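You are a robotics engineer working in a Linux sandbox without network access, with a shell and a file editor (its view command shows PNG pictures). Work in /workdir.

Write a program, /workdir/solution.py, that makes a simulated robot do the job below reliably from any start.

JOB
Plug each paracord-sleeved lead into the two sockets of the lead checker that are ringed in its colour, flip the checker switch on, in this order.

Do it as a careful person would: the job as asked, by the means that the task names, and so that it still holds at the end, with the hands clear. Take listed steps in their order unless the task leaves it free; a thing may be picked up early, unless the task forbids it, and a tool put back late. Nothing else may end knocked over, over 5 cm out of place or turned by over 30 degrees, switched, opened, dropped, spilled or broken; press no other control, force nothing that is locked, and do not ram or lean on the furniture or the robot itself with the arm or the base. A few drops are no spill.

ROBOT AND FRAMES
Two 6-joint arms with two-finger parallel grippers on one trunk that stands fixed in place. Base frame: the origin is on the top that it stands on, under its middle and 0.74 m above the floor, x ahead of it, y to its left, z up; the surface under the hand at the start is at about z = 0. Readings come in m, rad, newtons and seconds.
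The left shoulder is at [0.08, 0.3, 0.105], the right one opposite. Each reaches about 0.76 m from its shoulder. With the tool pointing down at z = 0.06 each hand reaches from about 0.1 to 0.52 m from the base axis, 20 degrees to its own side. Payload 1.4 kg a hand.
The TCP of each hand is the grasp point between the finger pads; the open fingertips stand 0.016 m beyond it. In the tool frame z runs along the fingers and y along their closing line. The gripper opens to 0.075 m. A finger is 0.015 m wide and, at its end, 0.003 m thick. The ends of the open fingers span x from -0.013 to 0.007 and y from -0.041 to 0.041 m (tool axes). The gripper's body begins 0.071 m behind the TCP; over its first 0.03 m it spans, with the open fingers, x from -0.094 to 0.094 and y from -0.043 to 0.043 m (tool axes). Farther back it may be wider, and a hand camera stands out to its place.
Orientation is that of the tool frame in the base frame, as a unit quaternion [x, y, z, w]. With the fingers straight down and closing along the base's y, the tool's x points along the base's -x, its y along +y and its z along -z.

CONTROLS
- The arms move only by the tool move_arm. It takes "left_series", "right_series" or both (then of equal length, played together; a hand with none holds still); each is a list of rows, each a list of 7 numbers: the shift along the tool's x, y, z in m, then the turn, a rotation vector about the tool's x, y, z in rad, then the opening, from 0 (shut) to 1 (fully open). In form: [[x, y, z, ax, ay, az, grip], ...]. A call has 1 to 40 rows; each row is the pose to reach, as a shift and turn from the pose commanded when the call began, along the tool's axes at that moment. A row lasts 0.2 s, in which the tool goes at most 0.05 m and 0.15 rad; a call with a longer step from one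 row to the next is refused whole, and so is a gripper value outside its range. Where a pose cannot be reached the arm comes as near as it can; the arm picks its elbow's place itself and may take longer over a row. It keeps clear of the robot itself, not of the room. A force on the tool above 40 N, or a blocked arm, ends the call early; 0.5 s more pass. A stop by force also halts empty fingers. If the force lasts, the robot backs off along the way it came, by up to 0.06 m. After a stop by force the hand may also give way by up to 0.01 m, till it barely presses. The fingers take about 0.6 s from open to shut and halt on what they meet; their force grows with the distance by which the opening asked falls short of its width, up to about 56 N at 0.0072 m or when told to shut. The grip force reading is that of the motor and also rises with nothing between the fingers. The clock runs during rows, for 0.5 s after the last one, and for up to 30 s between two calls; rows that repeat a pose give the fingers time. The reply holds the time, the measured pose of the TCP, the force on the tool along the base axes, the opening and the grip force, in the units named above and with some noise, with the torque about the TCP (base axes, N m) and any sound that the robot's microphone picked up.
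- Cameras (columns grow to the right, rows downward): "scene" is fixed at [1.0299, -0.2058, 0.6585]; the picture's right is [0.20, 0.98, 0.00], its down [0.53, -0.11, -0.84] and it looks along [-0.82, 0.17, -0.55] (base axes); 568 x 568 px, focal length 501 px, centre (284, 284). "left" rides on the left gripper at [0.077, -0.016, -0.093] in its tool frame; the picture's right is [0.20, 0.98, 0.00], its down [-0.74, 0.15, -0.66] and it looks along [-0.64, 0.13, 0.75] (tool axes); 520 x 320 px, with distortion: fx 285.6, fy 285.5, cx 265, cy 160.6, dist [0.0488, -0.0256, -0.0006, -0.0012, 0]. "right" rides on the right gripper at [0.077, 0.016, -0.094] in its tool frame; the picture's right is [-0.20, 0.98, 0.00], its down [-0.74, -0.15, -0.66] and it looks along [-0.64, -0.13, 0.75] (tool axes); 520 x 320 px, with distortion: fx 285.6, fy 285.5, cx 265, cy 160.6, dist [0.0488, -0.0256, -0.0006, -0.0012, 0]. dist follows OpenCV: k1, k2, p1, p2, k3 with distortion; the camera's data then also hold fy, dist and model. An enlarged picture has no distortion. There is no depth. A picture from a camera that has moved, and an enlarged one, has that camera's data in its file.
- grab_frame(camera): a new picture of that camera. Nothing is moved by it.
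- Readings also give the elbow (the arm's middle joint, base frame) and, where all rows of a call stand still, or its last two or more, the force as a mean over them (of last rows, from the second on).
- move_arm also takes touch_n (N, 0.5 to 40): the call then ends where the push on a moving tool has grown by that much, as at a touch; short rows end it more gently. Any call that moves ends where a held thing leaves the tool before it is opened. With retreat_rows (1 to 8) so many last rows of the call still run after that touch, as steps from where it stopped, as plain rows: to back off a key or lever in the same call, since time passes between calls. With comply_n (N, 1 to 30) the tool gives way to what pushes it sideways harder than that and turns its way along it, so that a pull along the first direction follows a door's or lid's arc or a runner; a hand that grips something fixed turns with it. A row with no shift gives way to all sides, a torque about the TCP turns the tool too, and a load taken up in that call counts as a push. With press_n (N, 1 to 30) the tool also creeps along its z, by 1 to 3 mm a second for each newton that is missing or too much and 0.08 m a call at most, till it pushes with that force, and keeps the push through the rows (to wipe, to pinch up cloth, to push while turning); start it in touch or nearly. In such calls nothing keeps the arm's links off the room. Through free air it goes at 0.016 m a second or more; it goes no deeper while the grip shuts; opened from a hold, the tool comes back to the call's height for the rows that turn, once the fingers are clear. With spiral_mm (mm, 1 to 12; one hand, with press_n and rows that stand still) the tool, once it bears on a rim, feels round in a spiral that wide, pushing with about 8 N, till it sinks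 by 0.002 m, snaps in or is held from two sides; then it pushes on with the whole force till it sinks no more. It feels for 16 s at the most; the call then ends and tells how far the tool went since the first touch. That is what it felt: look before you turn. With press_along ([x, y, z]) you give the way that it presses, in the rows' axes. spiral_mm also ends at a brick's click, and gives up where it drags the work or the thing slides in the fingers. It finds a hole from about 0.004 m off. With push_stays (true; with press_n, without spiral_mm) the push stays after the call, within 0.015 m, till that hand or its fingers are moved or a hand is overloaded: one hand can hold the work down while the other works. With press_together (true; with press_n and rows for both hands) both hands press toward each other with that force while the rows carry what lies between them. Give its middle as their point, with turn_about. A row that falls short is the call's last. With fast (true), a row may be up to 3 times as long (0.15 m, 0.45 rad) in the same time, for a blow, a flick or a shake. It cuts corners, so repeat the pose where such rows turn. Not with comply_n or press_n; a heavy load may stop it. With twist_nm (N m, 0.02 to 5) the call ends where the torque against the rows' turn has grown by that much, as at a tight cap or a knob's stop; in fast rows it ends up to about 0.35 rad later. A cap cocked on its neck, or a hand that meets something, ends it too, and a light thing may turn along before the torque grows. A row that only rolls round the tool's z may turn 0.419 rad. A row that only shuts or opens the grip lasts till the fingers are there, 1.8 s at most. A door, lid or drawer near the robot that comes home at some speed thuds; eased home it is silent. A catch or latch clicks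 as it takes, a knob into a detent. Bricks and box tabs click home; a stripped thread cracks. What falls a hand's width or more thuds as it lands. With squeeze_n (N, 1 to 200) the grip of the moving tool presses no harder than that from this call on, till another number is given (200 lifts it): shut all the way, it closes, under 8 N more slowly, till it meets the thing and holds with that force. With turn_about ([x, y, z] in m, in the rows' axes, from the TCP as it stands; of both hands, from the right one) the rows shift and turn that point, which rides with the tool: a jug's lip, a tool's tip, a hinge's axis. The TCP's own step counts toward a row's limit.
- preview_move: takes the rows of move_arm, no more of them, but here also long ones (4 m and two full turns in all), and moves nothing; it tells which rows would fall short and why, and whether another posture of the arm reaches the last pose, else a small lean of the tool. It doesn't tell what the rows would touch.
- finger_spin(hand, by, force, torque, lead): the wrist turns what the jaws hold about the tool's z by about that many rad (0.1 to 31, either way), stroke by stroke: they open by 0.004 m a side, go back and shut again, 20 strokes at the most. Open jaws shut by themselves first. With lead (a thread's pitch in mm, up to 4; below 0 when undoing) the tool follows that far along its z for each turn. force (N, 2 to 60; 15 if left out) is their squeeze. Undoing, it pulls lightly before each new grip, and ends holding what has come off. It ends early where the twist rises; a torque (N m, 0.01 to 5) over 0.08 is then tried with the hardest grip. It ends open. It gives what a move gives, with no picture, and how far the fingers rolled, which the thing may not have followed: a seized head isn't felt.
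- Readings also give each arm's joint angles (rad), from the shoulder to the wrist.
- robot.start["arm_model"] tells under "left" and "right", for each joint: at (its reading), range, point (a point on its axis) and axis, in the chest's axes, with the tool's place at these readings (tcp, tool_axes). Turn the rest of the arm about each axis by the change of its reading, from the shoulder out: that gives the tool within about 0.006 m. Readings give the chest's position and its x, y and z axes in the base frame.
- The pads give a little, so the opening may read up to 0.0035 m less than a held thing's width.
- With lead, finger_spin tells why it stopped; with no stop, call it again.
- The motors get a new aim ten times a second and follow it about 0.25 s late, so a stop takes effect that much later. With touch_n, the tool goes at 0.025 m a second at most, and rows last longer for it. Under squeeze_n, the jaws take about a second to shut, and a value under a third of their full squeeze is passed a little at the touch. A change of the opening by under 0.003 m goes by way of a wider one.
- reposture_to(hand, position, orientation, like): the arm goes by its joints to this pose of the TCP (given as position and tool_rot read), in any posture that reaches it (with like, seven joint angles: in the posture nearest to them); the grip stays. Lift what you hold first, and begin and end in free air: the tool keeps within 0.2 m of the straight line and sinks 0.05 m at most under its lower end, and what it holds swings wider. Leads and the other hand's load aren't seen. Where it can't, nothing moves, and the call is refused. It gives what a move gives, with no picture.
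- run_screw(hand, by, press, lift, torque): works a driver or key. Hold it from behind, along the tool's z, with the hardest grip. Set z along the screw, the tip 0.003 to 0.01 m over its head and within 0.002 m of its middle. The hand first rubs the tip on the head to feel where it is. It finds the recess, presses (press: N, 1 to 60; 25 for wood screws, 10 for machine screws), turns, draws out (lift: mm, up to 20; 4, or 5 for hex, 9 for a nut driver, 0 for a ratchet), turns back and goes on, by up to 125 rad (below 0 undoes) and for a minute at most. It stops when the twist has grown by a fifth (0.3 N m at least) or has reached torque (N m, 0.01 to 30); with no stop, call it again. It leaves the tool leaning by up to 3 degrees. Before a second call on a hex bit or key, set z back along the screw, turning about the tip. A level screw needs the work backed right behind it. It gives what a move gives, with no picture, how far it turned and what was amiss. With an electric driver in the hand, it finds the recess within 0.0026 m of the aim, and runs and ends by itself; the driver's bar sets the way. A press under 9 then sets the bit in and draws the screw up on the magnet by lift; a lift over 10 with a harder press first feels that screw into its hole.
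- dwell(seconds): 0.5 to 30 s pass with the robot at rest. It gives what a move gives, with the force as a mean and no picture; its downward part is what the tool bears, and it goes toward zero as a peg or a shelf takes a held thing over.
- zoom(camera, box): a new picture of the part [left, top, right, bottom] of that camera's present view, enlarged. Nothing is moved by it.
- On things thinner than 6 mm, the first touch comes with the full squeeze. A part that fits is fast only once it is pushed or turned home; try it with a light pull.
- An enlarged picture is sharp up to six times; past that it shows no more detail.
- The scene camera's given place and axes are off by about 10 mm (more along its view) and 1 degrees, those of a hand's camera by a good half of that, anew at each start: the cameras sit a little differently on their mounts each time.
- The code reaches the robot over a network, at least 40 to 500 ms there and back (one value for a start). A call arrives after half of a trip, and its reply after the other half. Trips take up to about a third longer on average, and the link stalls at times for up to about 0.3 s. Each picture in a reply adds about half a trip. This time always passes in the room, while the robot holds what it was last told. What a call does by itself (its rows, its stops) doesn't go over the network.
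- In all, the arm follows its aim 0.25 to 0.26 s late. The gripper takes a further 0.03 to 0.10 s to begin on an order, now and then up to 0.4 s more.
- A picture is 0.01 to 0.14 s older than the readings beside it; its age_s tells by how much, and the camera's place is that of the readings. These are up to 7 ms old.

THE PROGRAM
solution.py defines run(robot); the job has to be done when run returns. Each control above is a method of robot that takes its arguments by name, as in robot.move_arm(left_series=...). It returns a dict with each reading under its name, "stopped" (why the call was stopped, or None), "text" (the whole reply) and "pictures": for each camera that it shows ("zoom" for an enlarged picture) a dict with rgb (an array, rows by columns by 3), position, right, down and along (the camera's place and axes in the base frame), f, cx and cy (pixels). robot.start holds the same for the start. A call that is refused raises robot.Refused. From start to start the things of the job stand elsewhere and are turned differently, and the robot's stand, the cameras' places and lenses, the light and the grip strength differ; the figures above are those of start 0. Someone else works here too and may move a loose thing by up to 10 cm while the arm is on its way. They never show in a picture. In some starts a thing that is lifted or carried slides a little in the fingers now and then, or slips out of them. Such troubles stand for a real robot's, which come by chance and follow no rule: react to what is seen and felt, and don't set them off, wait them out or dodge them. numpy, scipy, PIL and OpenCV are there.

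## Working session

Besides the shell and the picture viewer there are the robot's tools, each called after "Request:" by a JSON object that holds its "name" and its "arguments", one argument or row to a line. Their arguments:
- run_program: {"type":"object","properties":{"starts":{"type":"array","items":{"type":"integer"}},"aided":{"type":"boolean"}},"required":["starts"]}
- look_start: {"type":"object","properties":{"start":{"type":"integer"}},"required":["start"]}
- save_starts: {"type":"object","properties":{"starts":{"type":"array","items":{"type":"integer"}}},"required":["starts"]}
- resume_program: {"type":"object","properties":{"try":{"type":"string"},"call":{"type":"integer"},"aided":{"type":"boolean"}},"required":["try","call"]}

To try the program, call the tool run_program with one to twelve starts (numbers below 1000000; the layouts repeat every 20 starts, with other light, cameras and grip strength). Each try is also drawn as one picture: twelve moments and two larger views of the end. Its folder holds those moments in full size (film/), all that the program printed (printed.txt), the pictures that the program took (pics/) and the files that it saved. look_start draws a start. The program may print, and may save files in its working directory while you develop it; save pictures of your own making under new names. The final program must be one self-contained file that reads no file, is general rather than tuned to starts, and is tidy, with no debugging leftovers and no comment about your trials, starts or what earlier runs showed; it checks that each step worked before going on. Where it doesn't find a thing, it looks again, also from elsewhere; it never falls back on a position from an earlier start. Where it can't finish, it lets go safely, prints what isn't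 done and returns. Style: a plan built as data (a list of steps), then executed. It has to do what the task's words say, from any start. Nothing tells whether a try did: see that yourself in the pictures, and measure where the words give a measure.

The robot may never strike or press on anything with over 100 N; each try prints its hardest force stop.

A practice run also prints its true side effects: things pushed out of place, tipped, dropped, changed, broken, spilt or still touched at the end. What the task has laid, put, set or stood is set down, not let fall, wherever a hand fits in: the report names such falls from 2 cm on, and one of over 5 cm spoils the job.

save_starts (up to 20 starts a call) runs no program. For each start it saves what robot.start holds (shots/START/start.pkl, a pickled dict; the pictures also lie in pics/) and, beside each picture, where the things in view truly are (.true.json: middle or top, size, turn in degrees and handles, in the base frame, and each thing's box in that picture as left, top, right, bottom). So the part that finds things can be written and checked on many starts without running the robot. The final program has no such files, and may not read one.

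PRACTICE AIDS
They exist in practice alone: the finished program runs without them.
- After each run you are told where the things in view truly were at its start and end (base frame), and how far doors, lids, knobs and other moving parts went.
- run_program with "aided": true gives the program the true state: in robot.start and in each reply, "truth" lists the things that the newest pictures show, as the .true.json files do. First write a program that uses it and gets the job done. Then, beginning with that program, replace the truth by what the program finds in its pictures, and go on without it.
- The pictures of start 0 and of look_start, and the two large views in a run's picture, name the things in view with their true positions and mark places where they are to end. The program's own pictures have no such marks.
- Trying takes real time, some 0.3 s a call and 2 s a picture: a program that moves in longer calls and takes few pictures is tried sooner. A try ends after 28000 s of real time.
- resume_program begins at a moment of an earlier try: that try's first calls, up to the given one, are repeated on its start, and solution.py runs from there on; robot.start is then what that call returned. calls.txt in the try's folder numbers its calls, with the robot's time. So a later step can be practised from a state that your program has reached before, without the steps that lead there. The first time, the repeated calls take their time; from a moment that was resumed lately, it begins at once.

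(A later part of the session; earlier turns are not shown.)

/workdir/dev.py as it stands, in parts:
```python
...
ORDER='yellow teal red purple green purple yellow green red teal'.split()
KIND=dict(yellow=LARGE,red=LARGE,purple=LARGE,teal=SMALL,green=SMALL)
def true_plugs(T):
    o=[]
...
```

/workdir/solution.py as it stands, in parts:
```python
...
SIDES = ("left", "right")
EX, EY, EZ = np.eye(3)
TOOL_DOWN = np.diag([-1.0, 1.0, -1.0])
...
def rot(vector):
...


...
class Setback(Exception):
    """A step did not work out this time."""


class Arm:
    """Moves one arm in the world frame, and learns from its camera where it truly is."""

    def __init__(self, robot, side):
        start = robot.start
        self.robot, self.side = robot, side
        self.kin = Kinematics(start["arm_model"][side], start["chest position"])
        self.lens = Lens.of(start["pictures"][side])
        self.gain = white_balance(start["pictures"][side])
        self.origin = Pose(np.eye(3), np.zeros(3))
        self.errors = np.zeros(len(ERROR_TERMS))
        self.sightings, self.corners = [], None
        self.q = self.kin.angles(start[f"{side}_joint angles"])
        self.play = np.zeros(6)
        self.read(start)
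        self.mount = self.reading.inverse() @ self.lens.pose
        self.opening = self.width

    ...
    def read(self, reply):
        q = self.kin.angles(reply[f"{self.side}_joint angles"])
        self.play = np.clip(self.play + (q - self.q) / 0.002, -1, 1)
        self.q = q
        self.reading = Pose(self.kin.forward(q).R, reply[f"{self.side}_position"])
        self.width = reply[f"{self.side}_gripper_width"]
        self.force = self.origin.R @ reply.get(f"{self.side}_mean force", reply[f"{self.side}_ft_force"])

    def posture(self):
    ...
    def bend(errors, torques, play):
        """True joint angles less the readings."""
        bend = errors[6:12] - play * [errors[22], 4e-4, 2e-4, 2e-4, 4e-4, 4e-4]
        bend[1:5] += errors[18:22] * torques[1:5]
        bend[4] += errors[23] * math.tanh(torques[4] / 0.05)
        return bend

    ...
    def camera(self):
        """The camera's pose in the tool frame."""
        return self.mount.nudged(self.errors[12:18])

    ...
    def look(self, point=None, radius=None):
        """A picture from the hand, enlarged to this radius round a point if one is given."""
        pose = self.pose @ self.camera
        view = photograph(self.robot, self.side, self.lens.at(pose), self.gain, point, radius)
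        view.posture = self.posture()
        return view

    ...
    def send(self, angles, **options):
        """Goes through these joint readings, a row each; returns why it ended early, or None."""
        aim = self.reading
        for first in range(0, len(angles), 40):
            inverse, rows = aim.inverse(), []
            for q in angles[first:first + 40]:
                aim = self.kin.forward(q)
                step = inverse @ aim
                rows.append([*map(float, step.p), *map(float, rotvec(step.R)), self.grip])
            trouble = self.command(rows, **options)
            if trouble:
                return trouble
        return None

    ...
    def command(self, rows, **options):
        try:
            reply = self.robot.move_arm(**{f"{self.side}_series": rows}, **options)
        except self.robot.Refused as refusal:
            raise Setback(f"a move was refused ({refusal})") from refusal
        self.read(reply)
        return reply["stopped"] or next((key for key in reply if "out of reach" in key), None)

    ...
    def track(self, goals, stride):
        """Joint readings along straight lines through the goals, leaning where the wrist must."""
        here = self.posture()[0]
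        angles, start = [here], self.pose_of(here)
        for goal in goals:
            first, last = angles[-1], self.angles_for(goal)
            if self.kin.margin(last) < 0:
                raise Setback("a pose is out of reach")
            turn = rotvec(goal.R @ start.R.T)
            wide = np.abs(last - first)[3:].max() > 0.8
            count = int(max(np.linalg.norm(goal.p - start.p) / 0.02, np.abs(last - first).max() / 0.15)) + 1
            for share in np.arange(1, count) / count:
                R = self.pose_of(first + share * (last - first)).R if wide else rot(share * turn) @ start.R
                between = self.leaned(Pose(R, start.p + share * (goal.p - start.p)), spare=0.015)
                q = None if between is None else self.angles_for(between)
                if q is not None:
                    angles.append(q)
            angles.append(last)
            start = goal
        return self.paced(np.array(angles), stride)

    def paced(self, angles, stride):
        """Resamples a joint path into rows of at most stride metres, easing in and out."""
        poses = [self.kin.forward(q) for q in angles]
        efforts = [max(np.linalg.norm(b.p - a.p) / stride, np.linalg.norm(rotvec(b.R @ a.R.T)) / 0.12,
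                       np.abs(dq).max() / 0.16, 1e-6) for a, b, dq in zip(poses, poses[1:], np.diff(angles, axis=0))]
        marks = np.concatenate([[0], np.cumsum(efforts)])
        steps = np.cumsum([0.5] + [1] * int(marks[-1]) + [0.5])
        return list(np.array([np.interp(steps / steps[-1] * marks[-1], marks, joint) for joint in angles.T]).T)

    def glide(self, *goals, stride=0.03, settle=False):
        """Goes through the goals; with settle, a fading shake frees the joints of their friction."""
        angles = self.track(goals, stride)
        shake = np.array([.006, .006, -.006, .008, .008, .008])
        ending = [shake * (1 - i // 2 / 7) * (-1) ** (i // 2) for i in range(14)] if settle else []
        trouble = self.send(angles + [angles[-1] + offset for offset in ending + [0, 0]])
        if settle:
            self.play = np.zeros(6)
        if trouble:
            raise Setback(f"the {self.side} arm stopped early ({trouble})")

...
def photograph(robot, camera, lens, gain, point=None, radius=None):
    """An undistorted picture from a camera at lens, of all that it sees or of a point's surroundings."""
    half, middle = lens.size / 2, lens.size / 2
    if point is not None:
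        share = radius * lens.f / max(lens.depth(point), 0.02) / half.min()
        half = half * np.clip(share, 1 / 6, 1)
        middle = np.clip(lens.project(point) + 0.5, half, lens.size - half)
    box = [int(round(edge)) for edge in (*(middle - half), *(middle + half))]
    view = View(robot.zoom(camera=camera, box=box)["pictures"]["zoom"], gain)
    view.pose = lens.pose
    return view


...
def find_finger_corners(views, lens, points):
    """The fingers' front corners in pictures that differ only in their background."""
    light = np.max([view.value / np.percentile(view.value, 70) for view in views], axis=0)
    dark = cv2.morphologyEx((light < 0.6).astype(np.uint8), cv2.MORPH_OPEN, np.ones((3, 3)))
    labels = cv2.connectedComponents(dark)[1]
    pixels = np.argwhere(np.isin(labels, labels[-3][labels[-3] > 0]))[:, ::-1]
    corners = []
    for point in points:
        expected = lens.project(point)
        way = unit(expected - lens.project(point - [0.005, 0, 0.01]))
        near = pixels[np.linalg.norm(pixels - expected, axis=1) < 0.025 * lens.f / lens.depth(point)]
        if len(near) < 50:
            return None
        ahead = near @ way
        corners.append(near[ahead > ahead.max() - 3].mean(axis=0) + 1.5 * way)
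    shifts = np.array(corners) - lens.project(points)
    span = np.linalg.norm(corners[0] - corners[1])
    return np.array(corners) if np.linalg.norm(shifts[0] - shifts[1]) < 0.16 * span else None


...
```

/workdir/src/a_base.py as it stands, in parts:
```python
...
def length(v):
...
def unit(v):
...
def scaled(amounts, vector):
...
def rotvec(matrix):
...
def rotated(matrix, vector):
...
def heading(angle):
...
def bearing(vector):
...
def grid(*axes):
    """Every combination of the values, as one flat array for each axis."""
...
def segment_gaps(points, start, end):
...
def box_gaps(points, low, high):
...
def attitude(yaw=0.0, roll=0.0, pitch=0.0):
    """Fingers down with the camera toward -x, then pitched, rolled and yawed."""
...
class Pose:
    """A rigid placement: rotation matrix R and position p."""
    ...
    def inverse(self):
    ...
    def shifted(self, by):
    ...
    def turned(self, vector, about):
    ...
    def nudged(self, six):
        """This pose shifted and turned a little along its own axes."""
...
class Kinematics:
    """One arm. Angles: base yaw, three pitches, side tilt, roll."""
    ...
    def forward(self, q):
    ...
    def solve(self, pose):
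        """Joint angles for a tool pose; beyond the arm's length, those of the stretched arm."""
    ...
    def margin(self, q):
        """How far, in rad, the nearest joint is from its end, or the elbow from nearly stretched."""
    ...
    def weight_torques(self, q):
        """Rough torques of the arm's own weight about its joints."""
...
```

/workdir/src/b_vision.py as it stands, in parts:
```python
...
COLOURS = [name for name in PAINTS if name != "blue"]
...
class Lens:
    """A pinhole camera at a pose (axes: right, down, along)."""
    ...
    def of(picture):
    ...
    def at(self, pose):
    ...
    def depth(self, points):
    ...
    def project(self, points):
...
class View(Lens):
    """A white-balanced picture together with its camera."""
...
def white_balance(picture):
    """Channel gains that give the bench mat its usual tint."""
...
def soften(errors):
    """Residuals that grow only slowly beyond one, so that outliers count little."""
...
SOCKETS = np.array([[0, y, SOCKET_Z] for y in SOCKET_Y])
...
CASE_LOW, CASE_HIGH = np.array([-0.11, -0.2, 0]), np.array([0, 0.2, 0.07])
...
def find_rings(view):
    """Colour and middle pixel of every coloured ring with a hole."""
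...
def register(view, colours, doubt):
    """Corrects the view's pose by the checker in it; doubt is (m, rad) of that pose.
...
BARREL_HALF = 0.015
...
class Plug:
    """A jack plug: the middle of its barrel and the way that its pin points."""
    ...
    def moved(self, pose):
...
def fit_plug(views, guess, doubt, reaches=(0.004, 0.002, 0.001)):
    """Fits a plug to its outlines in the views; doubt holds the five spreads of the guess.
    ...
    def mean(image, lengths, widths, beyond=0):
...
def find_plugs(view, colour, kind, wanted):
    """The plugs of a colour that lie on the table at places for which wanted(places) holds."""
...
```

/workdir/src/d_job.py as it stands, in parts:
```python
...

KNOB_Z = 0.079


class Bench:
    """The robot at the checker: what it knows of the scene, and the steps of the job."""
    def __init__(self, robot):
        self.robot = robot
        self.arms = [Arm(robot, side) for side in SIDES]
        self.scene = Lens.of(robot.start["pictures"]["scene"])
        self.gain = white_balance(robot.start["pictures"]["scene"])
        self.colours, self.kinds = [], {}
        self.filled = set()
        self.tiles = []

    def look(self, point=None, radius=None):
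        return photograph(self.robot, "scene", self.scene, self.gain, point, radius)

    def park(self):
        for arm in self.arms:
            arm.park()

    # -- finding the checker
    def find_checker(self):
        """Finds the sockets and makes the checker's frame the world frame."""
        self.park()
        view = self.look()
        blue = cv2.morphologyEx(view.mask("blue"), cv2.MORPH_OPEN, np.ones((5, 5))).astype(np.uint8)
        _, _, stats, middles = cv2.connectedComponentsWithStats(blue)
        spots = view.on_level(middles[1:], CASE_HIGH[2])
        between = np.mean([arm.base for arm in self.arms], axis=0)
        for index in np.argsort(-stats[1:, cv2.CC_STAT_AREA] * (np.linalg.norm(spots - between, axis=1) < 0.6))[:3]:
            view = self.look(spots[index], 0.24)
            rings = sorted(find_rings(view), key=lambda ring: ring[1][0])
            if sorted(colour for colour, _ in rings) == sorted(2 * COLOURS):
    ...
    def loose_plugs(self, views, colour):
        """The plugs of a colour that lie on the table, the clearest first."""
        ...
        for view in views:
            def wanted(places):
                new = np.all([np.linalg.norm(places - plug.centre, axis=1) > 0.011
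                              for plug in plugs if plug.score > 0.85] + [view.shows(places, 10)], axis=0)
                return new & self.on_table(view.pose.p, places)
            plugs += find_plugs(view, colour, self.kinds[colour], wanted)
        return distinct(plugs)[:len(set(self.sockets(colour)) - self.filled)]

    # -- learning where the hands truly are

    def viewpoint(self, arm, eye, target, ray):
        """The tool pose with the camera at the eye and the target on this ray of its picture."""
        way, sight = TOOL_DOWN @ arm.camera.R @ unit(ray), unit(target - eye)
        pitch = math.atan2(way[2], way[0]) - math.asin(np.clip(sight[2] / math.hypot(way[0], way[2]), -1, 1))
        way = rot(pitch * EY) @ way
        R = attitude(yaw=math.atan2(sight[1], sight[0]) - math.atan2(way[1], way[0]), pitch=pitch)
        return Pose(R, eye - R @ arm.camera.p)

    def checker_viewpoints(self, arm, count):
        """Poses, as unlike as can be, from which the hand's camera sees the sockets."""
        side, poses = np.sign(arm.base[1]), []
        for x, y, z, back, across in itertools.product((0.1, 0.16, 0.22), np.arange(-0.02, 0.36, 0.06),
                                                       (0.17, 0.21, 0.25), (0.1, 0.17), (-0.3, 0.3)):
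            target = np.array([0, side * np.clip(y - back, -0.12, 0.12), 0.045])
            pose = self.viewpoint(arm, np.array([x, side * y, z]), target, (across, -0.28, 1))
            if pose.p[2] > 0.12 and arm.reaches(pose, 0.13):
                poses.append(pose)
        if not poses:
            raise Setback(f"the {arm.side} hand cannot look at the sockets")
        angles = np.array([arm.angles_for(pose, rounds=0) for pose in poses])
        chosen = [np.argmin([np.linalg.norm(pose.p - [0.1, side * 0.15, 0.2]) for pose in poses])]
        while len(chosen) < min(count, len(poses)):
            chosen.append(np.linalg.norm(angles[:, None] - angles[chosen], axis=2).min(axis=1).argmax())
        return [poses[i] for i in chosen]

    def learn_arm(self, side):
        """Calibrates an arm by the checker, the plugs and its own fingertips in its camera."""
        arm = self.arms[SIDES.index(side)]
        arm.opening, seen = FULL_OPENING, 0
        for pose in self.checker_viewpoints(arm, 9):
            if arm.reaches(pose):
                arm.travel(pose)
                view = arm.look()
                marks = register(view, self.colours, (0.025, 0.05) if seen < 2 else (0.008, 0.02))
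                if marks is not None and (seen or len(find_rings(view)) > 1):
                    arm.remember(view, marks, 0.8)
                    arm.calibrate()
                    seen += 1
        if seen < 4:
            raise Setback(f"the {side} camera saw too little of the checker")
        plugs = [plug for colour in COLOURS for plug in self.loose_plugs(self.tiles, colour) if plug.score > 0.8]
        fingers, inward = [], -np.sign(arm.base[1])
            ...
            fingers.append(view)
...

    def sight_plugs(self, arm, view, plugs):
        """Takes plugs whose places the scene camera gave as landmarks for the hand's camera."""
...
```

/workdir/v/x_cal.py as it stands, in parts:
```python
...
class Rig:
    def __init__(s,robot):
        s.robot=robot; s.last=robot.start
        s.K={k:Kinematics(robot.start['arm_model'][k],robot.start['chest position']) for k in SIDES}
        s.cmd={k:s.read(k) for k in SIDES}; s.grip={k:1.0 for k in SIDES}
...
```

View /workdir/v/a.jpg

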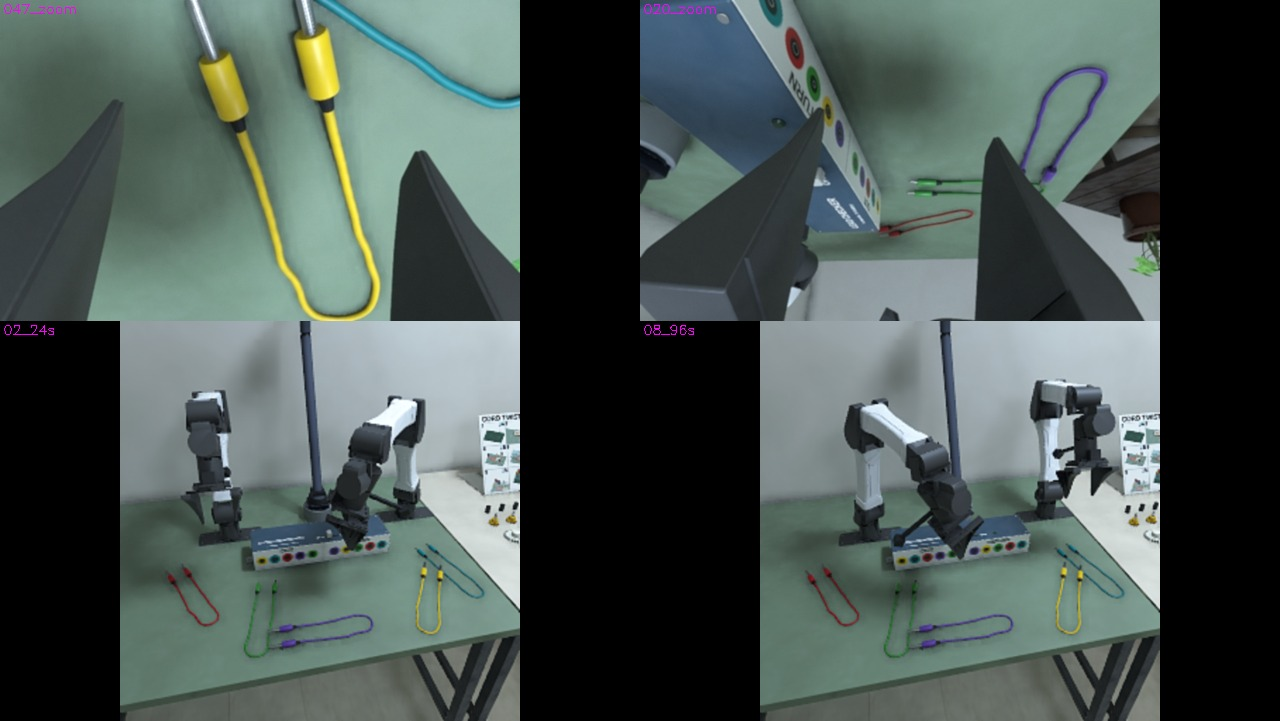

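```bash
cd /workdir && cat > src/c_arm.py <<'E'


# ---------------------------------------------------------------- an arm

FULL_OPENING = 0.075
FINGER_END = 0.016
FINGER_HALF = 0.007
FINGER_CORNER = np.array([0.0065, 0.0012, 0.0158])      # y counts from the pad outward

# How an arm departs from its readings: usual value and spread of each term.
ERROR_TERMS = np.array(
    [(0, .03), (0, .03), (0, .003), (0, .006), (-.02, .007), (0, .03)]              # its stand
    + [(0, 1e-6), (.01, .012), (0, .008), (0, .04), (0, .035), (0, .035)]           # joint zeros
    + [(0, .005)] * 3 + [(0, .005)] * 3                                             # camera mount
    + [(.0006, .0004), (.0006, .0004), (.009, .004), (.008, .006)]                  # give per N m
    + [(.0018, .0005), (.002, .003)]                                                # play
    + [(0, .002), (0, .002)])                                                       # wrist offset


class Setback(Exception):
    """A step did not work out this time."""


def hand_balls(opening):
    """The hand as balls (x, y, z, radius) in the tool frame: two wedge fingers, body and camera."""
    balls = []
    for rise in (0.0017, 0.006, 0.011, 0.018, 0.026, 0.036, 0.048, 0.062):
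        radius = 0.0015 + 0.118 * rise
        front, rear = FINGER_HALF - radius, -FINGER_HALF - 1.2 * rise + 1.5 * radius
        for x in np.linspace(front, rear, 2 + int((front - rear) / (0.004 + 2 * radius))):
            balls += [(x, way * (opening / 2 + radius), FINGER_END - rise, radius) for way in (-1, 1)]
    balls += [(x, y, -0.08, 0.02) for x in (-0.012, -0.043, -0.076) for y in (-0.028, 0, 0.028)]
    return np.array(balls + [(-0.044, 0, -0.12, 0.04), (0.04, 0, -0.11, 0.018)])


class Arm:
    """Moves one arm in the world frame, and learns from its camera where it truly is."""

    def __init__(self, robot, side):
        start = robot.start
        self.robot, self.side = robot, side
        self.kin = Kinematics(start["arm_model"][side], start["chest position"])
        self.lens = Lens.of(start["pictures"][side])
        self.gain = white_balance(start["pictures"][side])
        self.origin = Pose(np.eye(3), np.zeros(3))
        self.errors = np.zeros(len(ERROR_TERMS))
        self.sightings, self.corners = [], None
        self.q = self.kin.angles(start[f"{side}_joint angles"])
        self.play = np.zeros(6)
        self.read(start)
        self.mount = self.reading.inverse() @ self.lens.pose
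        self.opening = self.width

    # -- where it is

    def read(self, reply):
        q = self.kin.angles(reply[f"{self.side}_joint angles"])
        self.reading = Pose(self.kin.forward(q).R, reply[f"{self.side}_position"])
        finer = self.kin.solve(self.reading)
        q = finer if np.abs(finer - q).max() < 0.02 else q
        self.play = np.clip(self.play + (q - self.q) / 0.002, -1, 1)
        self.q = q
        self.width = reply[f"{self.side}_gripper_width"]
        self.force = self.origin.R @ reply.get(f"{self.side}_mean force", reply[f"{self.side}_ft_force"])

    def stand(self, errors):
        turn, base = rot(errors[3:6]), self.kin.points[0]
        return self.origin @ Pose(turn, errors[:3] + base - turn @ base)

    @staticmethod
    def bend(errors, torques, play):
        """True joint angles less the readings."""
        bend = errors[6:12] + torques * [0, *errors[18:22], 0] - play * np.array([errors[22], 4e-4, 2e-4, 2e-4, 4e-4, 4e-4])
        bend[..., 4] += errors[23] * np.tanh(torques[..., 4] / 0.05)
        return bend

    @staticmethod
    def skew(errors, q):
        return errors[24] * heading(q[..., 0]) + errors[25] * heading(q[..., 0] + math.pi / 2)

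    def tool_at(self, errors, q, torques, play):
        true = self.kin.forward(q + self.bend(errors, torques, play))
        return self.stand(errors) @ true.shifted(self.skew(errors, q))

    def pose_of(self, q, play=0):
        return self.tool_at(self.errors, q, self.kin.weight_torques(q), play)

    @property
    def pose(self):
        return self.pose_of(self.q, self.play)

    @property
    def camera(self):
        """The camera's pose in the tool frame."""
        return self.mount.nudged(self.errors[12:18])

    @property
    def base(self):
        return self.stand(self.errors)(self.kin.base)

    def angles_for(self, pose, rounds=2):
        """The joint readings at which the tool truly has this pose."""
        pose = self.stand(self.errors).inverse() @ pose
        q = self.kin.solve(pose) - self.errors[6:12]
        for _ in range(rounds):
            true = self.kin.solve(pose.shifted(-self.skew(self.errors, q)))
            q = true - self.bend(self.errors, self.kin.weight_torques(q), 0)
        return q

    def balls(self, q, opening):
        """Middles and radii of balls that make up the hand, wrist and forearm in this posture."""
        hand = np.vstack([hand_balls(opening), [*(1.08 * self.camera.p), 0.02]])
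        stand, p = self.stand(self.errors), self.kin.points
        links = self.kin.links(q + self.errors[6:12])
        forearm = (stand @ links[2])(p[3] - scaled(np.linspace(0, 0.22, 5), EX))
        wrist = (stand @ links[3])([p[4] + 0.03 * EX, self.kin.wrist])
        middles = np.concatenate([self.pose_of(q)(hand[:, :3]), forearm, wrist], axis=-2)
        return middles, np.concatenate([hand[:, 3], np.full(7, 0.045)])

    def ease(self, q):
        """How far a posture is from the joints' ends (rad) and the hand from its own arm (in 0.1 m)."""
        links = self.kin.links(q)
        tool = links[-1] @ Pose(TOOL_DOWN, self.kin.tcp)
        parts = np.array([tool(1.1 * self.mount.p), tool(-0.06 * EZ), tool.p])
        shoulder, elbow = links[1](self.kin.points[1]), links[1](self.kin.points[2])
        room = np.minimum(segment_gaps(parts, self.kin.base, shoulder) - 0.065, segment_gaps(parts, shoulder, elbow) - 0.055)
        return np.minimum(self.kin.margin(q), 10 * room.min(axis=0))

    def leaned(self, pose, spare=0.04):
        """The pose with the fingers leaning outward by as much as is needed to reach it."""
        hinge = unit(np.cross(pose.p - self.base, EZ))
        for _ in range(14):
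            q = self.angles_for(pose, rounds=1)
            lack = np.maximum(q[..., 3] - self.kin.high[3], -1.1 - q[..., 2]) + spare
            if lack.max() < 0.003:
                break
            pose = pose.turned(scaled(np.clip(0.45 * lack, 0, 0.12), hinge), pose.p)
        return pose

    # -- what it sees

    def look(self, point=None, radius=None):
        """A picture from the hand, enlarged to this radius round a point if one is given."""
        return photograph(self.robot, self.side, self.lens.at(self.pose @ self.camera), self.gain, point, radius)

    def look_at_fingers(self, point, radius):
        """A picture whose camera is placed in the tool frame."""
        return photograph(self.robot, self.side, self.lens.at(self.camera), self.gain, point, radius)

    def viewpoints(self, eyes, targets, random):
        """Postures with the camera at some of the eyes and the target in the free part of its picture."""
        rays = unit(random.uniform([-0.55, -0.38, 1], [0.55, 0.25, 1], (len(eyes), 3)))
        sights = unit(targets - eyes)
        hinges = np.cross(rays, sights)
        swing = rot(scaled(np.arctan2(length(hinges), np.sum(rays * sights, axis=1)), unit(hinges)))
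        spin = rot(scaled(random.uniform(0, 2 * math.pi, len(eyes)), sights))
        poses = Pose(spin @ swing, eyes) @ self.camera.inverse()
        free = (np.abs(rays[:, 0]) < 0.1) | (rays[:, 1] < -0.27)
        q = self.angles_for(poses[free], rounds=0)
        q = q[self.kin.margin(q) > 0.06]
        return q[self.ease(q) > 0.06] if len(q) else q

    def remember(self, view, marks, noise):
        """Keeps what marks (good to noise pixels each) tell about the camera's present pose."""
        errors = marks.errors(view)
        slopes = np.array([marks.errors(view.at(view.pose.nudged(step))) - errors for step in 1e-6 * np.eye(6)])
        basis, slopes = np.linalg.qr(np.vstack([slopes.T / 1e-6 / noise, np.zeros((6, 6))]))
        wobble = slopes * np.repeat([0.0003, 0.0008], 3)
        whiten = np.linalg.inv(np.linalg.cholesky(np.eye(6) + wobble @ wobble.T))
        back = view.pose.inverse()
        self.sightings.append((self.q, self.play, back.R, back.p, whiten @ slopes, whiten @ basis[:-6].T @ errors / noise))

    def calibrate(self):
        """Fits the error terms to all sightings so far."""
        usual, spread = ERROR_TERMS.T
        q, play, turns, places, slopes, offsets = map(np.array, zip(*self.sightings))
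        torques = self.kin.weight_torques(q)

        def cost(x, limit):
            errors = usual + x * spread
            camera = self.mount.nudged(errors[12:18])
            off = Pose(turns, places) @ self.tool_at(errors, q, torques, play) @ camera
            misfit = rotated(slopes, np.hstack([off.p, rotvec(off.R)])) + offsets
            parts = [x, limit * soften(misfit.ravel() / limit)]
            if self.corners is not None:
                lens, points, pixels = self.corners
                parts.append((lens.at(camera).project(points) - pixels).ravel() / 0.7)
            return np.concatenate(parts)

        def gradient(x, limit):
            return (np.array([cost(x + step, limit) for step in 0.02 * np.eye(len(x))]) - cost(x, limit)).T / 0.02

        x = (self.errors - usual) / spread
        for limit in (100, 2.5) if len(self.sightings) < 6 else (2.5,):
            x = least_squares(cost, x, gradient, args=(limit,), ftol=1e-3, max_nfev=12).x
        self.errors = usual + x * spread

    # -- how it moves

    @property
    def grip(self):
        return float(np.clip(self.opening / FULL_OPENING, 0, 1))

    def command(self, rows, **options):
        """Runs rows; returns why they ended early, or None."""
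        try:
            reply = self.robot.move_arm(**{f"{self.side}_series": rows}, **options)
        except self.robot.Refused as refusal:
            raise Setback(f"a move was refused ({refusal})") from refusal
        self.read(reply)
        return reply["stopped"] or next((key for key in reply if "out of reach" in key), None)

    def send(self, angles, **options):
        """Goes through these joint readings, a row each; returns why it ended early, or None."""
        for first in range(0, len(angles), 40):
            steps = self.reading.inverse() @ self.kin.forward(angles[first:first + 40])
            rows = [[*row, self.grip] for row in np.hstack([steps.p, rotvec(steps.R)]).tolist()]
            trouble = self.command(rows, **options)
            if trouble:
                return trouble
        return None

    def set_opening(self, opening, **options):
        self.opening = opening
        return self.command([[0, 0, 0, 0, 0, 0, self.grip]] * 4, **options)

    def track(self, goals, start=None):
        """Joint readings along straight lines through the goals, leaning where the wrist must."""
        angles = [(self.q if start is None else start)[None]]
        for goal in goals:
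            first, last = angles[-1][-1], self.angles_for(goal)
            if self.kin.margin(last) < 0:
                raise Setback("a pose is out of reach")
            here = self.pose_of(first)
            count = int(max(length(goal.p - here.p) / 0.01, np.abs(last - first).max() / 0.08)) + 2
            shares = np.arange(1, count) / count
            if np.abs(last - first).max() > 0.5:
                turns = self.pose_of(first + scaled(shares, last - first)).R
            else:
                turns = rot(scaled(shares, rotvec(goal.R @ here.R.T))) @ here.R
            between = self.leaned(Pose(turns, here.p + scaled(shares, goal.p - here.p)), spare=0.005)
            angles += [np.clip(self.angles_for(between), self.kin.low, self.kin.high), last[None]]
        return np.concatenate(angles)

    def paced(self, angles, stride):
        """Resamples a joint path into rows of at most stride metres, easing in and out."""
        poses = self.kin.forward(angles)
        steps = poses[:-1].inverse() @ poses[1:]
        efforts = np.max([length(steps.p) / stride, length(rotvec(steps.R)) / 0.12,
                          np.abs(np.diff(angles, axis=0)).max(axis=1) / 0.16], axis=0)
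        marks = np.concatenate([[0], np.cumsum(efforts + 1e-6)])
        rows = np.cumsum([0.5] + [1] * int(marks[-1]) + [0.5])
        return np.array([np.interp(rows / rows[-1] * marks[-1], marks, joint) for joint in angles.T]).T

    def follow(self, angles, stride=0.03, settle=False):
        """Follows a joint path; with settle, a fading shake frees the joints of their friction."""
        shake = [(1 - i // 2 / 7) * (-1) ** (i // 2) for i in range(14)] if settle else []
        ending = angles[-1] + scaled(shake + [0, 0], np.array([.006, .006, -.006, .008, .008, .008]))
        trouble = self.send(np.concatenate([self.paced(angles, stride), ending]))
        if settle:
            self.play = np.zeros(6)
        if trouble:
            raise Setback(f"the {self.side} arm stopped early ({trouble})")

    def glide(self, *goals, **manner):
        self.follow(self.track(goals), **manner)

    def push(self, goal, force, stride=0.003):
        """Goes straight toward the goal until it meets this force; tells whether it did."""
        rows = self.paced(self.track([goal]), stride)
        return bool(self.send(np.concatenate([rows, rows[[-1, -1]]]), touch_n=force))


def photograph(robot, camera, lens, gain, point=None, radius=None):
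    """An undistorted picture from a camera at lens, of all that it sees or of a point's surroundings."""
    half, middle = lens.size / 2, lens.size / 2
    if point is not None:
        share = radius * lens.f / max(lens.depth(point), 0.02) / half.min()
        half = half * np.clip(share, 1 / 6, 1)
        middle = np.clip(lens.project(point) + 0.5, half, lens.size - half)
    box = [int(round(edge)) for edge in (*(middle - half), *(middle + half))]
    view = View(robot.zoom(camera=camera, box=box)["pictures"]["zoom"], gain)
    view.pose = lens.pose
    return view


def finger_corners(width):
    return np.array([FINGER_CORNER * [1, way, 1] + way * width / 2 * EY for way in (-1, 1)])


def find_finger_corners(views, points):
    """The fingers' front corners in pictures that differ only in their background."""
    lens = views[0]
    light = np.max([view.value / np.percentile(view.value, 70) for view in views], axis=0)
    dark = cv2.morphologyEx((light < 0.6).astype(np.uint8), cv2.MORPH_OPEN, np.ones((3, 3)))
    labels = cv2.connectedComponents(dark)[1]
    pixels = np.argwhere(np.isin(labels, labels[-3][labels[-3] > 0]))[:, ::-1]
    corners = []
    for point in points:
        expected = lens.project(point)
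        way = unit(expected - lens.project(point - [0.005, 0, 0.01]))
        near = pixels[length(pixels - expected) < 0.025 * lens.f / lens.depth(point)]
        if len(near) < 50:
            return None
        ahead = near @ way
        corners.append(near[ahead > ahead.max() - 3].mean(axis=0) + 1.5 * way)
    shifts = np.array(corners) - lens.project(points)
    return np.array(corners) if length(shifts[0] - shifts[1]) < 0.16 * length(corners[0] - corners[1]) else None
E
python3 - <<'E'
s=open('/workdir/src/d_job.py').read()
a=s.index('    # -- learning where the hands truly are');b=s.index('    def sight_plugs')
s=s[:a]+'''    # -- learning where the hands truly are

    def checker_viewpoints(self, arm):
        """Postures from which the hand's camera has the sockets well in view."""
        side, count = np.sign(arm.base[1]), 60000
        targets = scaled(side * self.random.uniform(-0.06, 0.15, count), EY) + 0.045 * EZ
        eyes = targets + self.random.uniform([0.07, -0.25, 0.04], [0.3, 0.25, 0.25], (count, 3))
        good = (unit(eyes - targets)[:, 0] > 0.45) & (np.abs(length(eyes - targets) - 0.22) < 0.08)
        q = arm.viewpoints(eyes[good], targets[good], self.random)[:1500]
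        return q[self.clearance(arm, q, FULL_OPENING, CLUTTER_Z) > 0.04]

    def learn_arm(self, side):
        """Calibrates an arm by the checker, the plugs and its own fingertips in its camera."""
        arm = self.arms[SIDES.index(side)]
        arm.opening, visited = FULL_OPENING, []
        while len(arm.sightings) < 8:
            q = self.checker_viewpoints(arm)
            if len(visited) == 16 or not len(q):
                raise Setback(f"the {side} camera saw too little of the checker")
            if visited:
                visited.append(q[length(q[:, None] - visited).min(axis=1).argmax()])
            else:
                visited.append(q[length(q - np.median(q, axis=0)).argmin()])
            self.travel(arm, arm.pose_of(visited[-1]))
            view = arm.look()
            marks = register(view, self.colours, (0.025, 0.05) if len(arm.sightings) < 4 else (0.008, 0.02))
            if marks is not None and len(find_rings(view)) > 1:
                arm.remember(view, marks, 0.8)
                arm.calibrate()
        plugs = [plug for colour in COLOURS for plug in self.loose_plugs(self.tiles, colour) if plug.score > 0.8]
        fingers, inward = [], -np.sign(arm.base[1])
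        for reach, swing, turn in ((0.4, 0.55, -0.6), (0.3, 0.1, 0.9), (0.24, -0.2, -0.5), (0.22, 0.1, 0.1)):
            place = arm.base + reach * heading(inward * swing) + 0.125 * EZ
            self.travel(arm, arm.leaned(Pose(attitude(yaw=inward * (swing + turn)), place)))
            self.sight_plugs(arm, arm.look(), plugs)
            fingers.append(photograph(self.robot, side, arm.lens.at(arm.mount), arm.gain, 0.01 * EZ, 0.042))
        points = finger_corners(arm.width)
        pixels = find_finger_corners(fingers, points)
        if pixels is None:
            raise Setback(f"the {side} fingertips were not found")
        arm.corners = (fingers[0].at(arm.mount), points, pixels)
        arm.calibrate()
        self.park(arm)

'''+s[b:]
s=s.replace('''KNOB_Z = 0.079
''','''KNOB_LOW, KNOB_HIGH = np.array([-0.033, 0.012, 0.07]), np.array([-0.017, 0.028, 0.089])
CLUTTER_Z = 0.04            # cords and loose plugs lie below this
''')
s=s.replace('''        self.tiles = []

''','''        self.tiles = []
        self.random = np.random.default_rng(0)

''',1)
s=s.replace('''    def park(self):
        for arm in self.arms:
            arm.park()
''','''    def other(self, arm):
        return self.arms[1 - self.arms.index(arm)]

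    # -- getting about

    def gaps(self, points, floor):
        """How far points are from a level, the checker, its knob and the plugs in it."""
        gaps = [points[..., 2] - floor, box_gaps(points, CASE_LOW, CASE_HIGH), box_gaps(points, KNOB_LOW, KNOB_HIGH) - 0.003]
        gaps += [segment_gaps(points, SOCKETS[i], SOCKETS[i] + 0.034 * EX) - self.kinds[self.colours[i]][0]
                 for i in self.filled]
        return np.min(gaps, axis=0)

    def clearance(self, arm, q, opening, floor=0.0):
        """The room round an arm in these postures."""
        middles, radii = arm.balls(q, opening)
        return (self.gaps(middles, floor) - radii).min(axis=-1)

    def apart(self, arm, q):
        """The room between an arm in these postures and the other arm."""
        other = self.other(arm)
        middles, radii = arm.balls(q, arm.opening)
        coarse = (radii > 0.008) | (radii < 0.002)
        gaps = [(length(middles[..., coarse, :] - middle) - radii[coarse]).min(axis=-1) - radius
                for middle, radius in zip(*other.balls(other.q, other.width)) if not 0.002 < radius < 0.008]
        return np.min(gaps, axis=0)

    def route(self, arm, goal):
        """A clear joint path for the empty hand, or None."""
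        here = arm.pose
        for level, back in ((0, 0), (0.1, 0), (0.14, 0), (0.18, 0), (0.18, 0.2), (0.24, 0), (0.24, 0.3)):
            stops = [arm.leaned(pose.shifted(max(level - pose.p[2], 0) * EZ + back * (arm.base - pose.p) * [1, 1, 0]))
                     for pose in (here, goal)]
            try:
                angles = arm.track(stops + [goal] if level else [goal])
            except Setback:
                continue
            rooms = np.array([self.clearance(arm, angles, arm.opening, -1), self.apart(arm, angles),
                              self.clearance(arm, angles, arm.opening, CLUTTER_Z), arm.ease(angles) + 0.02])
            places = arm.pose_of(angles).p
            wanted = np.minimum(*(rooms[:, [end]] - 0.002 + 0.3 * np.maximum(length((places - places[end])[:, :2]) - 0.005, 0)
                                  for end in (0, -1)))
            if np.all(rooms >= np.minimum(wanted, 0.02)):
                return angles
        return None

    def travel(self, arm, goal, settle=False):
        angles = self.route(arm, goal)
        if angles is None:
            raise Setback(f"the {arm.side} hand has no clear way")
        arm.follow(angles, stride=0.04, settle=settle)

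    def rest_pose(self, arm):
        return Pose(arm.origin.R @ attitude(pitch=-0.45), arm.base + arm.origin.R @ [0.2, 0, 0.2])

    def park(self, *arms):
        """Draws arms back to where they hide nothing from the scene camera."""
        for arm in arms:
            if length(self.rest_pose(arm).p - arm.pose.p) > 0.03:
                self.travel(arm, self.rest_pose(arm))
''')
s=s.replace('''        self.park()
        view = self.look()''','''        for arm in self.arms:
            arm.glide(arm.leaned(arm.pose.shifted((0.2 - arm.pose.p[2]) * EZ)), self.rest_pose(arm))
        view = self.look()''')
s=s.replace("        self.park()\n","        self.park(*self.arms)\n")
open('/workdir/src/d_job.py','w').write(s)
E
cat t12.py
```

```text
from dev import *
class Fake:
    Refused=KeyError
    def __init__(s): s.start=pickle.load(open('shots/0/start.pkl','rb'))
b=Bench(Fake())
for org in([.25,-.033,0],[.3,.067,0]):
  for a in b.arms:
    a.origin=Pose(np.eye(3),-np.array(org))
    def send(angles,a=a,**k):
        P=[a.reading]+[a.kin.forward(q) for q in angles]
        print(len(angles),round(max(np.linalg.norm(y.p-x.p) for x,y in zip(P,P[1:])),3),round(max(np.linalg.norm(rotvec(y.R@x.R.T)) for x,y in zip(P,P[1:])),3),round(min(a.kin.margin(q) for q in angles),3),angles[-1],P[-1].p)
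        a.q=angles[-1];a.reading=P[-1]
    a.send=send;t=time.time();a.park()
    if a.side=='right':
        for p in b.checker_viewpoints(a,9):a.travel(p)
    print(time.time()-t)
```

```bash
cd /workdir && cat > src/e_handle.py <<'E'

    # -- choosing a grasp

    @staticmethod
    def holding(held, plug, rolls=0.0):
        """Tool poses, rolled about the pin, that put a plug held so at the place of another."""
        level = rot(math.atan2(held.axis[2], held.axis[0]) * EY)
        level = rot(-bearing(level @ held.axis) * EZ) @ level
        R = attitude(plug.yaw - math.pi, pitch=math.asin(plug.axis[2])) @ rot(scaled(rolls, -EX)) @ level
        return Pose(R, plug.centre - R @ held.centre)

    @staticmethod
    def before_socket(plug, socket, gap):
        """The plug in line with a socket, the end of its pin this far in front of it."""
        return Plug(plug.colour, plug.kind, SOCKETS[socket] + (gap + plug.pin + BARREL_HALF) * EX, -EX)

    def insertion_roll(self, arm, held, socket):
        """The least roll with which a plug held so can go into the socket, or None."""
        rolls = np.radians(sorted(np.arange(-45, 46, 3), key=abs))
        good = np.ones(len(rolls), bool)
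        for gap in (STANDOFF + 0.004, -held.pin):
            q = arm.angles_for(self.holding(held, self.before_socket(held, socket, gap), rolls))
            good &= (arm.ease(q) > 0.04) & (self.clearance(arm, q, 2 * held.radius + RELEASE_GAP) > 0.002)
        return rolls[good.argmax()] if good.any() else None

    @staticmethod
    def grasp_pose(plug, turn, roll, pitch, back):
        """The tool pose for a grasp, and how far the fingers then reach past the plug's axis."""
        R = attitude(plug.yaw - math.pi + turn, roll, pitch)
        spot = plug.centre - scaled(back, plug.axis)
        sag = FINGER_HALF * np.abs(R[..., 2, 0]) + (plug.radius + GRASP_GAP / 2 + 0.003) * np.abs(R[..., 2, 1])
        bite = np.minimum((spot[..., 2] - TABLE_GAP - sag) / np.abs(R[..., 2, 2]), plug.radius)
        return Pose(R, spot - scaled(FINGER_END - bite, R[..., 2])), bite

    def grasps(self, arm, plug):
        """The grasps (turn, roll, pitch, back) that the arm can take of a lying plug, with their costs."""
        grasps = np.array(grid([0, math.pi], np.radians(np.arange(-20, 21, 4)), np.radians(np.arange(-40, 41, 4)),
                               [0.002, 0.005]))
        poses, bite = self.grasp_pose(plug, *grasps)
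        q = arm.angles_for(poses)
        good = (bite > 0.002) & (arm.ease(q) > 0.04) & (self.clearance(arm, q, 2 * plug.radius + GRASP_GAP, -1) > 0.004)
        costs = 2 * np.abs(grasps[1]) + np.abs(grasps[2]) + 20 * grasps[3]
        order = [i for i in np.argsort(costs) if good[i]]
        return grasps.T[order], costs[order]

    def final_grasp(self, arm, plug, socket):
        """The cheapest grasp with which the plug can go straight into the socket, and its cost."""
        tried, best = {}, (None, math.inf)
        for grasp, cost in zip(*self.grasps(arm, plug)):
            if grasp[0] == 0 and cost < best[1]:
                if tuple(grasp[2:]) not in tried:
                    held = plug.moved(self.grasp_pose(plug, *grasp)[0].inverse())
                    tried[tuple(grasp[2:])] = self.insertion_roll(arm, held, socket)
                roll = tried[tuple(grasp[2:])]
                if roll is not None and cost + 0.5 * abs(roll) < best[1]:
                    best = (grasp, cost + 0.5 * abs(roll))
        return best

    # -- picking a plug up

    def spot_plug(self, arm, plug, radius):
        """The plug as the hand's camera sees it now, if it is still about where it was."""
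        view = arm.look(plug.centre, radius)
        found = find_plugs(view, plug.colour, plug.kind, lambda places: length(places - plug.centre) < 0.022)
        found = [seen for seen in found if length(seen.centre - plug.centre) < 0.02]
        if not found:
            raise Setback(f"the {plug.colour} plug is no longer where it was")
        seen = found[0]
        seen.axis = seen.axis * np.sign(seen.axis @ plug.axis)
        return fit_plug([view], seen, np.array([0.003, 0.003, 0.002, 0.1, 0.03]))

    def pick(self, arm, plug, grasp):
        """Takes hold of a lying plug and lifts it; returns where it is in the hand."""
        arm.opening = 0.05
        for height, radius in ((0.05, 0.05), (0.016, 0.032)):
            hover = arm.leaned(self.grasp_pose(plug, *grasp)[0].shifted(height * EZ))
            self.travel(arm, hover)
            plug = self.spot_plug(arm, plug, radius)
            arm.opening = 2 * plug.radius + GRASP_GAP
        pose = self.grasp_pose(plug, *grasp)[0]
        arm.glide(arm.leaned(pose.shifted(0.012 * EZ), 0.02), arm.leaned(pose, 0.02), stride=0.006)
        held = plug.moved(arm.pose.inverse())
        arm.set_opening(0)
        if not -0.004 < arm.width - 2 * plug.radius < 0.0015:
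            raise Setback(f"the fingers did not close on the {plug.colour} plug")
        arm.glide(arm.leaned(pose.shifted((CARRY_Z - plug.centre[2]) * EZ)), stride=0.012)
        return self.in_hand(arm, Plug(plug.colour, plug.kind, held.centre * [1, 0, 1], held.axis * [1, 0, 1]))

    def in_hand(self, arm, held):
        """Where the plug is between the fingers now."""
        view = arm.look_at_fingers(held.centre + 0.012 * held.axis, 0.032)
        return fit_plug([view], held, np.array([0.003, 0.001, 0.002, 0.02, 0.1]))

    def carry(self, arm, held, goal):
        """Carries the held plug round the front of the checker to above a tool pose."""
        here = arm.pose
        above = arm.leaned(goal.shifted((CARRY_Z - goal(held.centre)[2]) * EZ))
        lanes = [arm.leaned(pose.shifted(max(LANE_X - pose.p[0], 0) * EX)) for pose in (here, above)]
        arm.glide(*lanes, above, stride=0.02)

    # -- watching from the other hand

    def watch_posts(self, watcher, plug, socket, postures):
        """Postures from which the watcher sees pin and socket, each with its angle about the pin and its merit."""
        arm, count = self.other(watcher), 50000
        target = (SOCKETS[socket] + plug.centre) / 2
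        slant, angle = self.random.uniform([0.15, 0.05], [0.9, 1.1], (count, 2)).T
        ways = np.stack([np.sin(slant), np.cos(slant) * np.cos(angle) * np.sign(watcher.base[1]),
                         np.cos(slant) * np.sin(angle)], axis=1)
        q = watcher.viewpoints(target + scaled(self.random.uniform(0.12, 0.36, count), ways), target, self.random)[:1500]
        if len(q):
            q = q[self.clearance(watcher, q, FULL_OPENING, CLUTTER_Z - 0.01) > 0.015]
        if len(q):
            q = q[np.min([self.apart(watcher, q, posture) for posture in postures], axis=0) > 0.03]
        if not len(q):
            raise Setback("the other hand cannot look at the socket")
        eyes = watcher.pose_of(q)(watcher.camera.p)
        middles, radii = arm.balls(postures[0], 2 * plug.radius)
        merit = -3 * length(eyes - target) - np.abs(unit(eyes - target)[:, 0] - 0.4)
        for ahead in (0.012, 0.016, 0.022, BARREL_HALF + plug.pin):
            point = plug.centre + ahead * plug.axis
            merit += 0.5 * ((segment_gaps(middles[:, None], eyes, point) - radii[:, None]).min(axis=0) > 0)
        return q, np.arctan2((eyes - target)[:, 2], np.abs((eyes - target)[:, 1])), merit
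E
python3 - <<'E'
s=open('/workdir/src/d_job.py').read()
s=s.replace('''CLUTTER_Z = 0.04            # cords and loose plugs lie below this
''','''CLUTTER_Z = 0.04            # cords and loose plugs lie below this
CARRY_Z = 0.06              # height of a carried plug
LANE_X = 0.1                # its distance from the front plate
STANDOFF = 0.006            # gap between pin and socket while aiming
TABLE_GAP = 0.0008          # between the fingertips and the table
GRASP_GAP, RELEASE_GAP = 0.012, 0.007       # opening beyond the barrel's width
''')
s=s.replace('''    def apart(self, arm, q):
        """The room between an arm in these postures and the other arm."""''','''    def apart(self, arm, q, other_q):
        """The room between an arm in these postures and the other arm in its one."""''').replace("other.balls(other.q, other.width)","other.balls(other_q, other.width)").replace("self.apart(arm, angles),","self.apart(arm, angles, self.other(arm).q),")
open('/workdir/src/d_job.py','w').write(s)
E
cat >> dev.py <<'E'
class Fake:
    Refused=KeyError
    def __init__(s,n): s.start=pickle.load(open(f'/workdir/shots/{n}/start.pkl','rb'))
def fake_bench(n):
    b=Bench(Fake(n));T=json.load(open(glob.glob(f'/workdir/shots/{n}/pics/*scene.true.json')[0]))
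    T=T if isinstance(T,list) else T['things']
    sw=[t for t in T if 'switch' in t['name']][0]['centre'];org=np.array([sw[0]+.0253,sw[1]-.02,0])
    b.colours=ORDER;b.kinds=KIND
    for a in b.arms:
        a.origin=Pose(np.eye(3),-org);a.errors=ERROR_TERMS[:,0].copy()
        def send(angles,a=a,**k):
            a.q=angles[-1];a.reading=a.kin.forward(a.q);a.sent=angles
        a.send=send;a.glide(a.leaned(a.pose.shifted((0.2 - a.pose.p[2]) * EZ)), b.rest_pose(a))
    return b,[p.moved(b.arms[0].origin) for p in true_plugs(T)]
E
cat > t14.py <<'E'
from dev import *
for n in (0,2):
    b,P=fake_bench(n)
    for a in b.arms:
        t=time.time();q=b.checker_viewpoints(a);print(n,a.side,len(q),q.min(0).round(2),q.max(0).round(2),time.time()-t)
        t=time.time();ok=0
        for i in range(10):
            try:b.travel(a,a.pose_of(q[i]));ok+=1
            except Setback as e:print(e)
        b.park(a);print(ok,time.time()-t)
        for s in range(10):
            held=Plug('red',KIND[ORDER[s]],[0.002,0,0.0095],EX);r=b.insertion_roll(a,held,s)
            if r is None: print(s,None);continue
            pl=b.before_socket(held,s,STANDOFF);post=[a.angles_for(b.holding(held,b.before_socket(held,s,g),r)) for g in (STANDOFF,-held.pin)]
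            t=time.time()
            try:
                q,an,m=b.watch_posts(b.other(a),pl,s,post);print(s,round(np.degrees(r)),len(q),[ (round(float(m[k].max()),2) if k.any() else None) for k in [(an>lo)&(an<lo+.15) for lo in np.arange(.05,1.1,.15)]],round(time.time()-t,2))
            except Setback as e:print(s,round(np.degrees(r)),e)
E
python3 t14.py
```

```text
Traceback (most recent call last):
  File "/workdir/t14.py", line 1, in <module>
    from dev import *
  File "/workdir/dev.py", line 2, in <module>
    for f in sorted(glob.glob('/workdir/src/[a-w]_*.py')): exec(compile(open(f).read(),f,'exec'))
                                                                ~~~~~~~^^^^^^^^^^^^^^^^^^^^^^^^^
  File "/workdir/src/e_handle.py", line 4
    @staticmethod
IndentationError: unexpected indent
```

```bash
cd /workdir && python3 - <<'E'
s=open('dev.py').read()
s=s.replace("for f in sorted(glob.glob('/workdir/src/[a-w]_*.py')): exec(compile(open(f).read(),f,'exec'))","_s=''.join(open(f).read() for f in sorted(glob.glob('/workdir/src/[a-w]_*.py')));open('/workdir/all.py','w').write(_s);exec(compile(_s,'/workdir/all.py','exec'))")
open('dev.py','w').write(s)
E
python3 t14.py
```

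```text
0 left 39 [-1.1  -0.27 -0.57 -1.02 -1.29 -1.99] [-0.02  0.75  0.65 -0.1   0.28  1.99] 0.054509878158569336
10 0.2834014892578125
0 -24 46 [None, 1.24, 1.17, 1.03, 1.26, 1.22, 1.28, None] 0.14
1 -15 52 [1.09, 0.94, None, 1.05, 1.23, 1.27, 1.33, None] 0.13
2 -9 56 [None, 0.89, 0.79, 1.17, 1.2, 1.17, 1.24, None] 0.13
3 -3 58 [None, 1.02, 0.78, 1.06, 1.05, 1.19, 1.08, None] 0.15
4 0 55 [1.02, 0.77, 0.95, 1.1, 1.2, 1.11, 1.01, None] 0.16
5 0 73 [1.05, 1.15, 1.14, 1.02, 0.94, 1.07, 1.05, None] 0.17
6 0 92 [1.14, 1.12, 1.1, 0.97, 1.04, 1.04, 0.81, None] 0.19
7 0 95 [1.15, 1.05, 1.1, 0.94, 0.97, 1.07, 1.09, None] 0.18
8 0 133 [1.11, 1.21, 1.14, 1.09, 1.03, 1.1, 1.09, None] 0.2
9 0 157 [1.15, 1.18, 1.15, 1.1, 1.03, 1.12, 1.05, None] 0.21
0 right 39 [-0.42 -0.15 -0.36 -0.8  -0.22 -1.98] [ 1.05  0.57  0.54 -0.1   1.28  1.99] 0.05182218551635742
10 0.2417888641357422
0 0 194 [1.12, 1.2, 1.09, 1.15, 1.01, 1.09, 1.08, None] 0.22
1 0 160 [1.1, 1.1, 1.18, 1.09, 1.1, 1.08, 0.6, None] 0.22
2 0 132 [1.07, 1.16, 1.17, 1.17, 1.05, 1.12, 1.07, None] 0.22
3 0 143 [1.27, 1.18, 1.16, 1.15, 1.02, 1.15, 1.06, None] 0.23
4 0 112 [1.11, 1.12, 1.15, 1.03, 1.16, 1.04, 0.81, None] 0.23
5 0 86 [1.07, 1.15, 0.96, 0.99, 1.07, 1.1, 0.97, None] 0.22
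6 0 57 [1.04, 1.01, 0.77, 0.9, 1.07, 1.07, 1.05, None] 0.19
7 0 51 [1.06, 0.97, 1.12, 1.07, 1.17, 1.13, 0.94, None] 0.17
8 3 47 [None, 0.98, 1.02, 1.09, 1.25, 1.12, 1.09, None] 0.16
9 9 49 [None, 0.88, None, 1.02, 1.24, 1.24, 1.25, None] 0.15
2 left 23 [-0.71  0.07 -0.37 -0.41 -1.46 -1.96] [ 0.25  0.6   0.32 -0.1   0.46  1.98] 0.04825592041015625
10 0.25121593475341797
0 -12 74 [0.81, 1.07, 1.05, 1.15, 1.29, 1.27, 1.18, None] 0.14
1 -3 64 [0.99, 1.06, 0.75, 0.99, 1.24, 1.18, 1.09, None] 0.15
2 0 75 [1.11, 1.08, 0.96, 0.94, 1.1, 1.18, 1.06, None] 0.16
3 0 89 [1.0, 1.04, 1.08, 1.0, 1.07, 1.2, 1.05, None] 0.18
4 0 94 [1.1, 1.19, 1.12, 1.26, 1.2, 1.12, 1.0, None] 0.17
5 0 152 [1.19, 1.19, 1.2, 1.13, 1.19, 1.08, 1.14, None] 0.2
6 0 176 [1.14, 1.18, 1.21, 1.1, 1.0, 1.05, 0.96, None] 0.21
7 0 170 [1.16, 1.15, 1.13, 1.17, 0.95, 1.07, 0.47, None] 0.19
8 0 205 [1.12, 1.21, 1.14, 1.21, 1.11, 1.11, 1.1, None] 0.18
9 0 221 [1.15, 1.19, 1.15, 1.16, 1.11, 1.1, 1.0, None] 0.17
2 right 31 [ 0.05  0.06 -0.71 -1.29  0.05 -1.99] [ 0.87  0.82  0.38 -0.1   1.07  1.98] 0.05016493797302246
10 0.2299058437347412
0 0 144 [1.13, 1.2, 1.09, 1.06, 1.12, 1.15, 0.64, None] 0.2
1 0 112 [1.1, 1.1, 1.11, 0.98, 1.05, 1.12, 0.98, None] 0.18
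2 0 99 [1.14, 1.12, 1.0, 0.99, 1.04, 1.14, 1.03, None] 0.19
3 0 103 [1.28, 1.18, 1.09, 1.01, 1.14, 1.15, 0.92, None] 0.2
4 0 69 [0.99, 1.01, 0.98, 1.03, 1.02, 1.16, 1.08, None] 0.17
5 9 49 [1.19, 1.23, 1.0, 1.03, 1.16, 1.17, 1.13, None] 0.16
6 18 82 [None, 1.32, 1.08, 1.17, 1.23, 1.29, 1.28, None] 0.15
7 21 60 [None, 1.22, None, 1.17, 1.2, 1.24, 1.35, None] 0.14
8 33 47 [1.09, None, None, 1.21, 1.25, 1.3, 1.35, None] 0.13
9 36 56 [None, None, 0.73, 1.14, 1.25, 1.31, 1.34, None] 0.12
```

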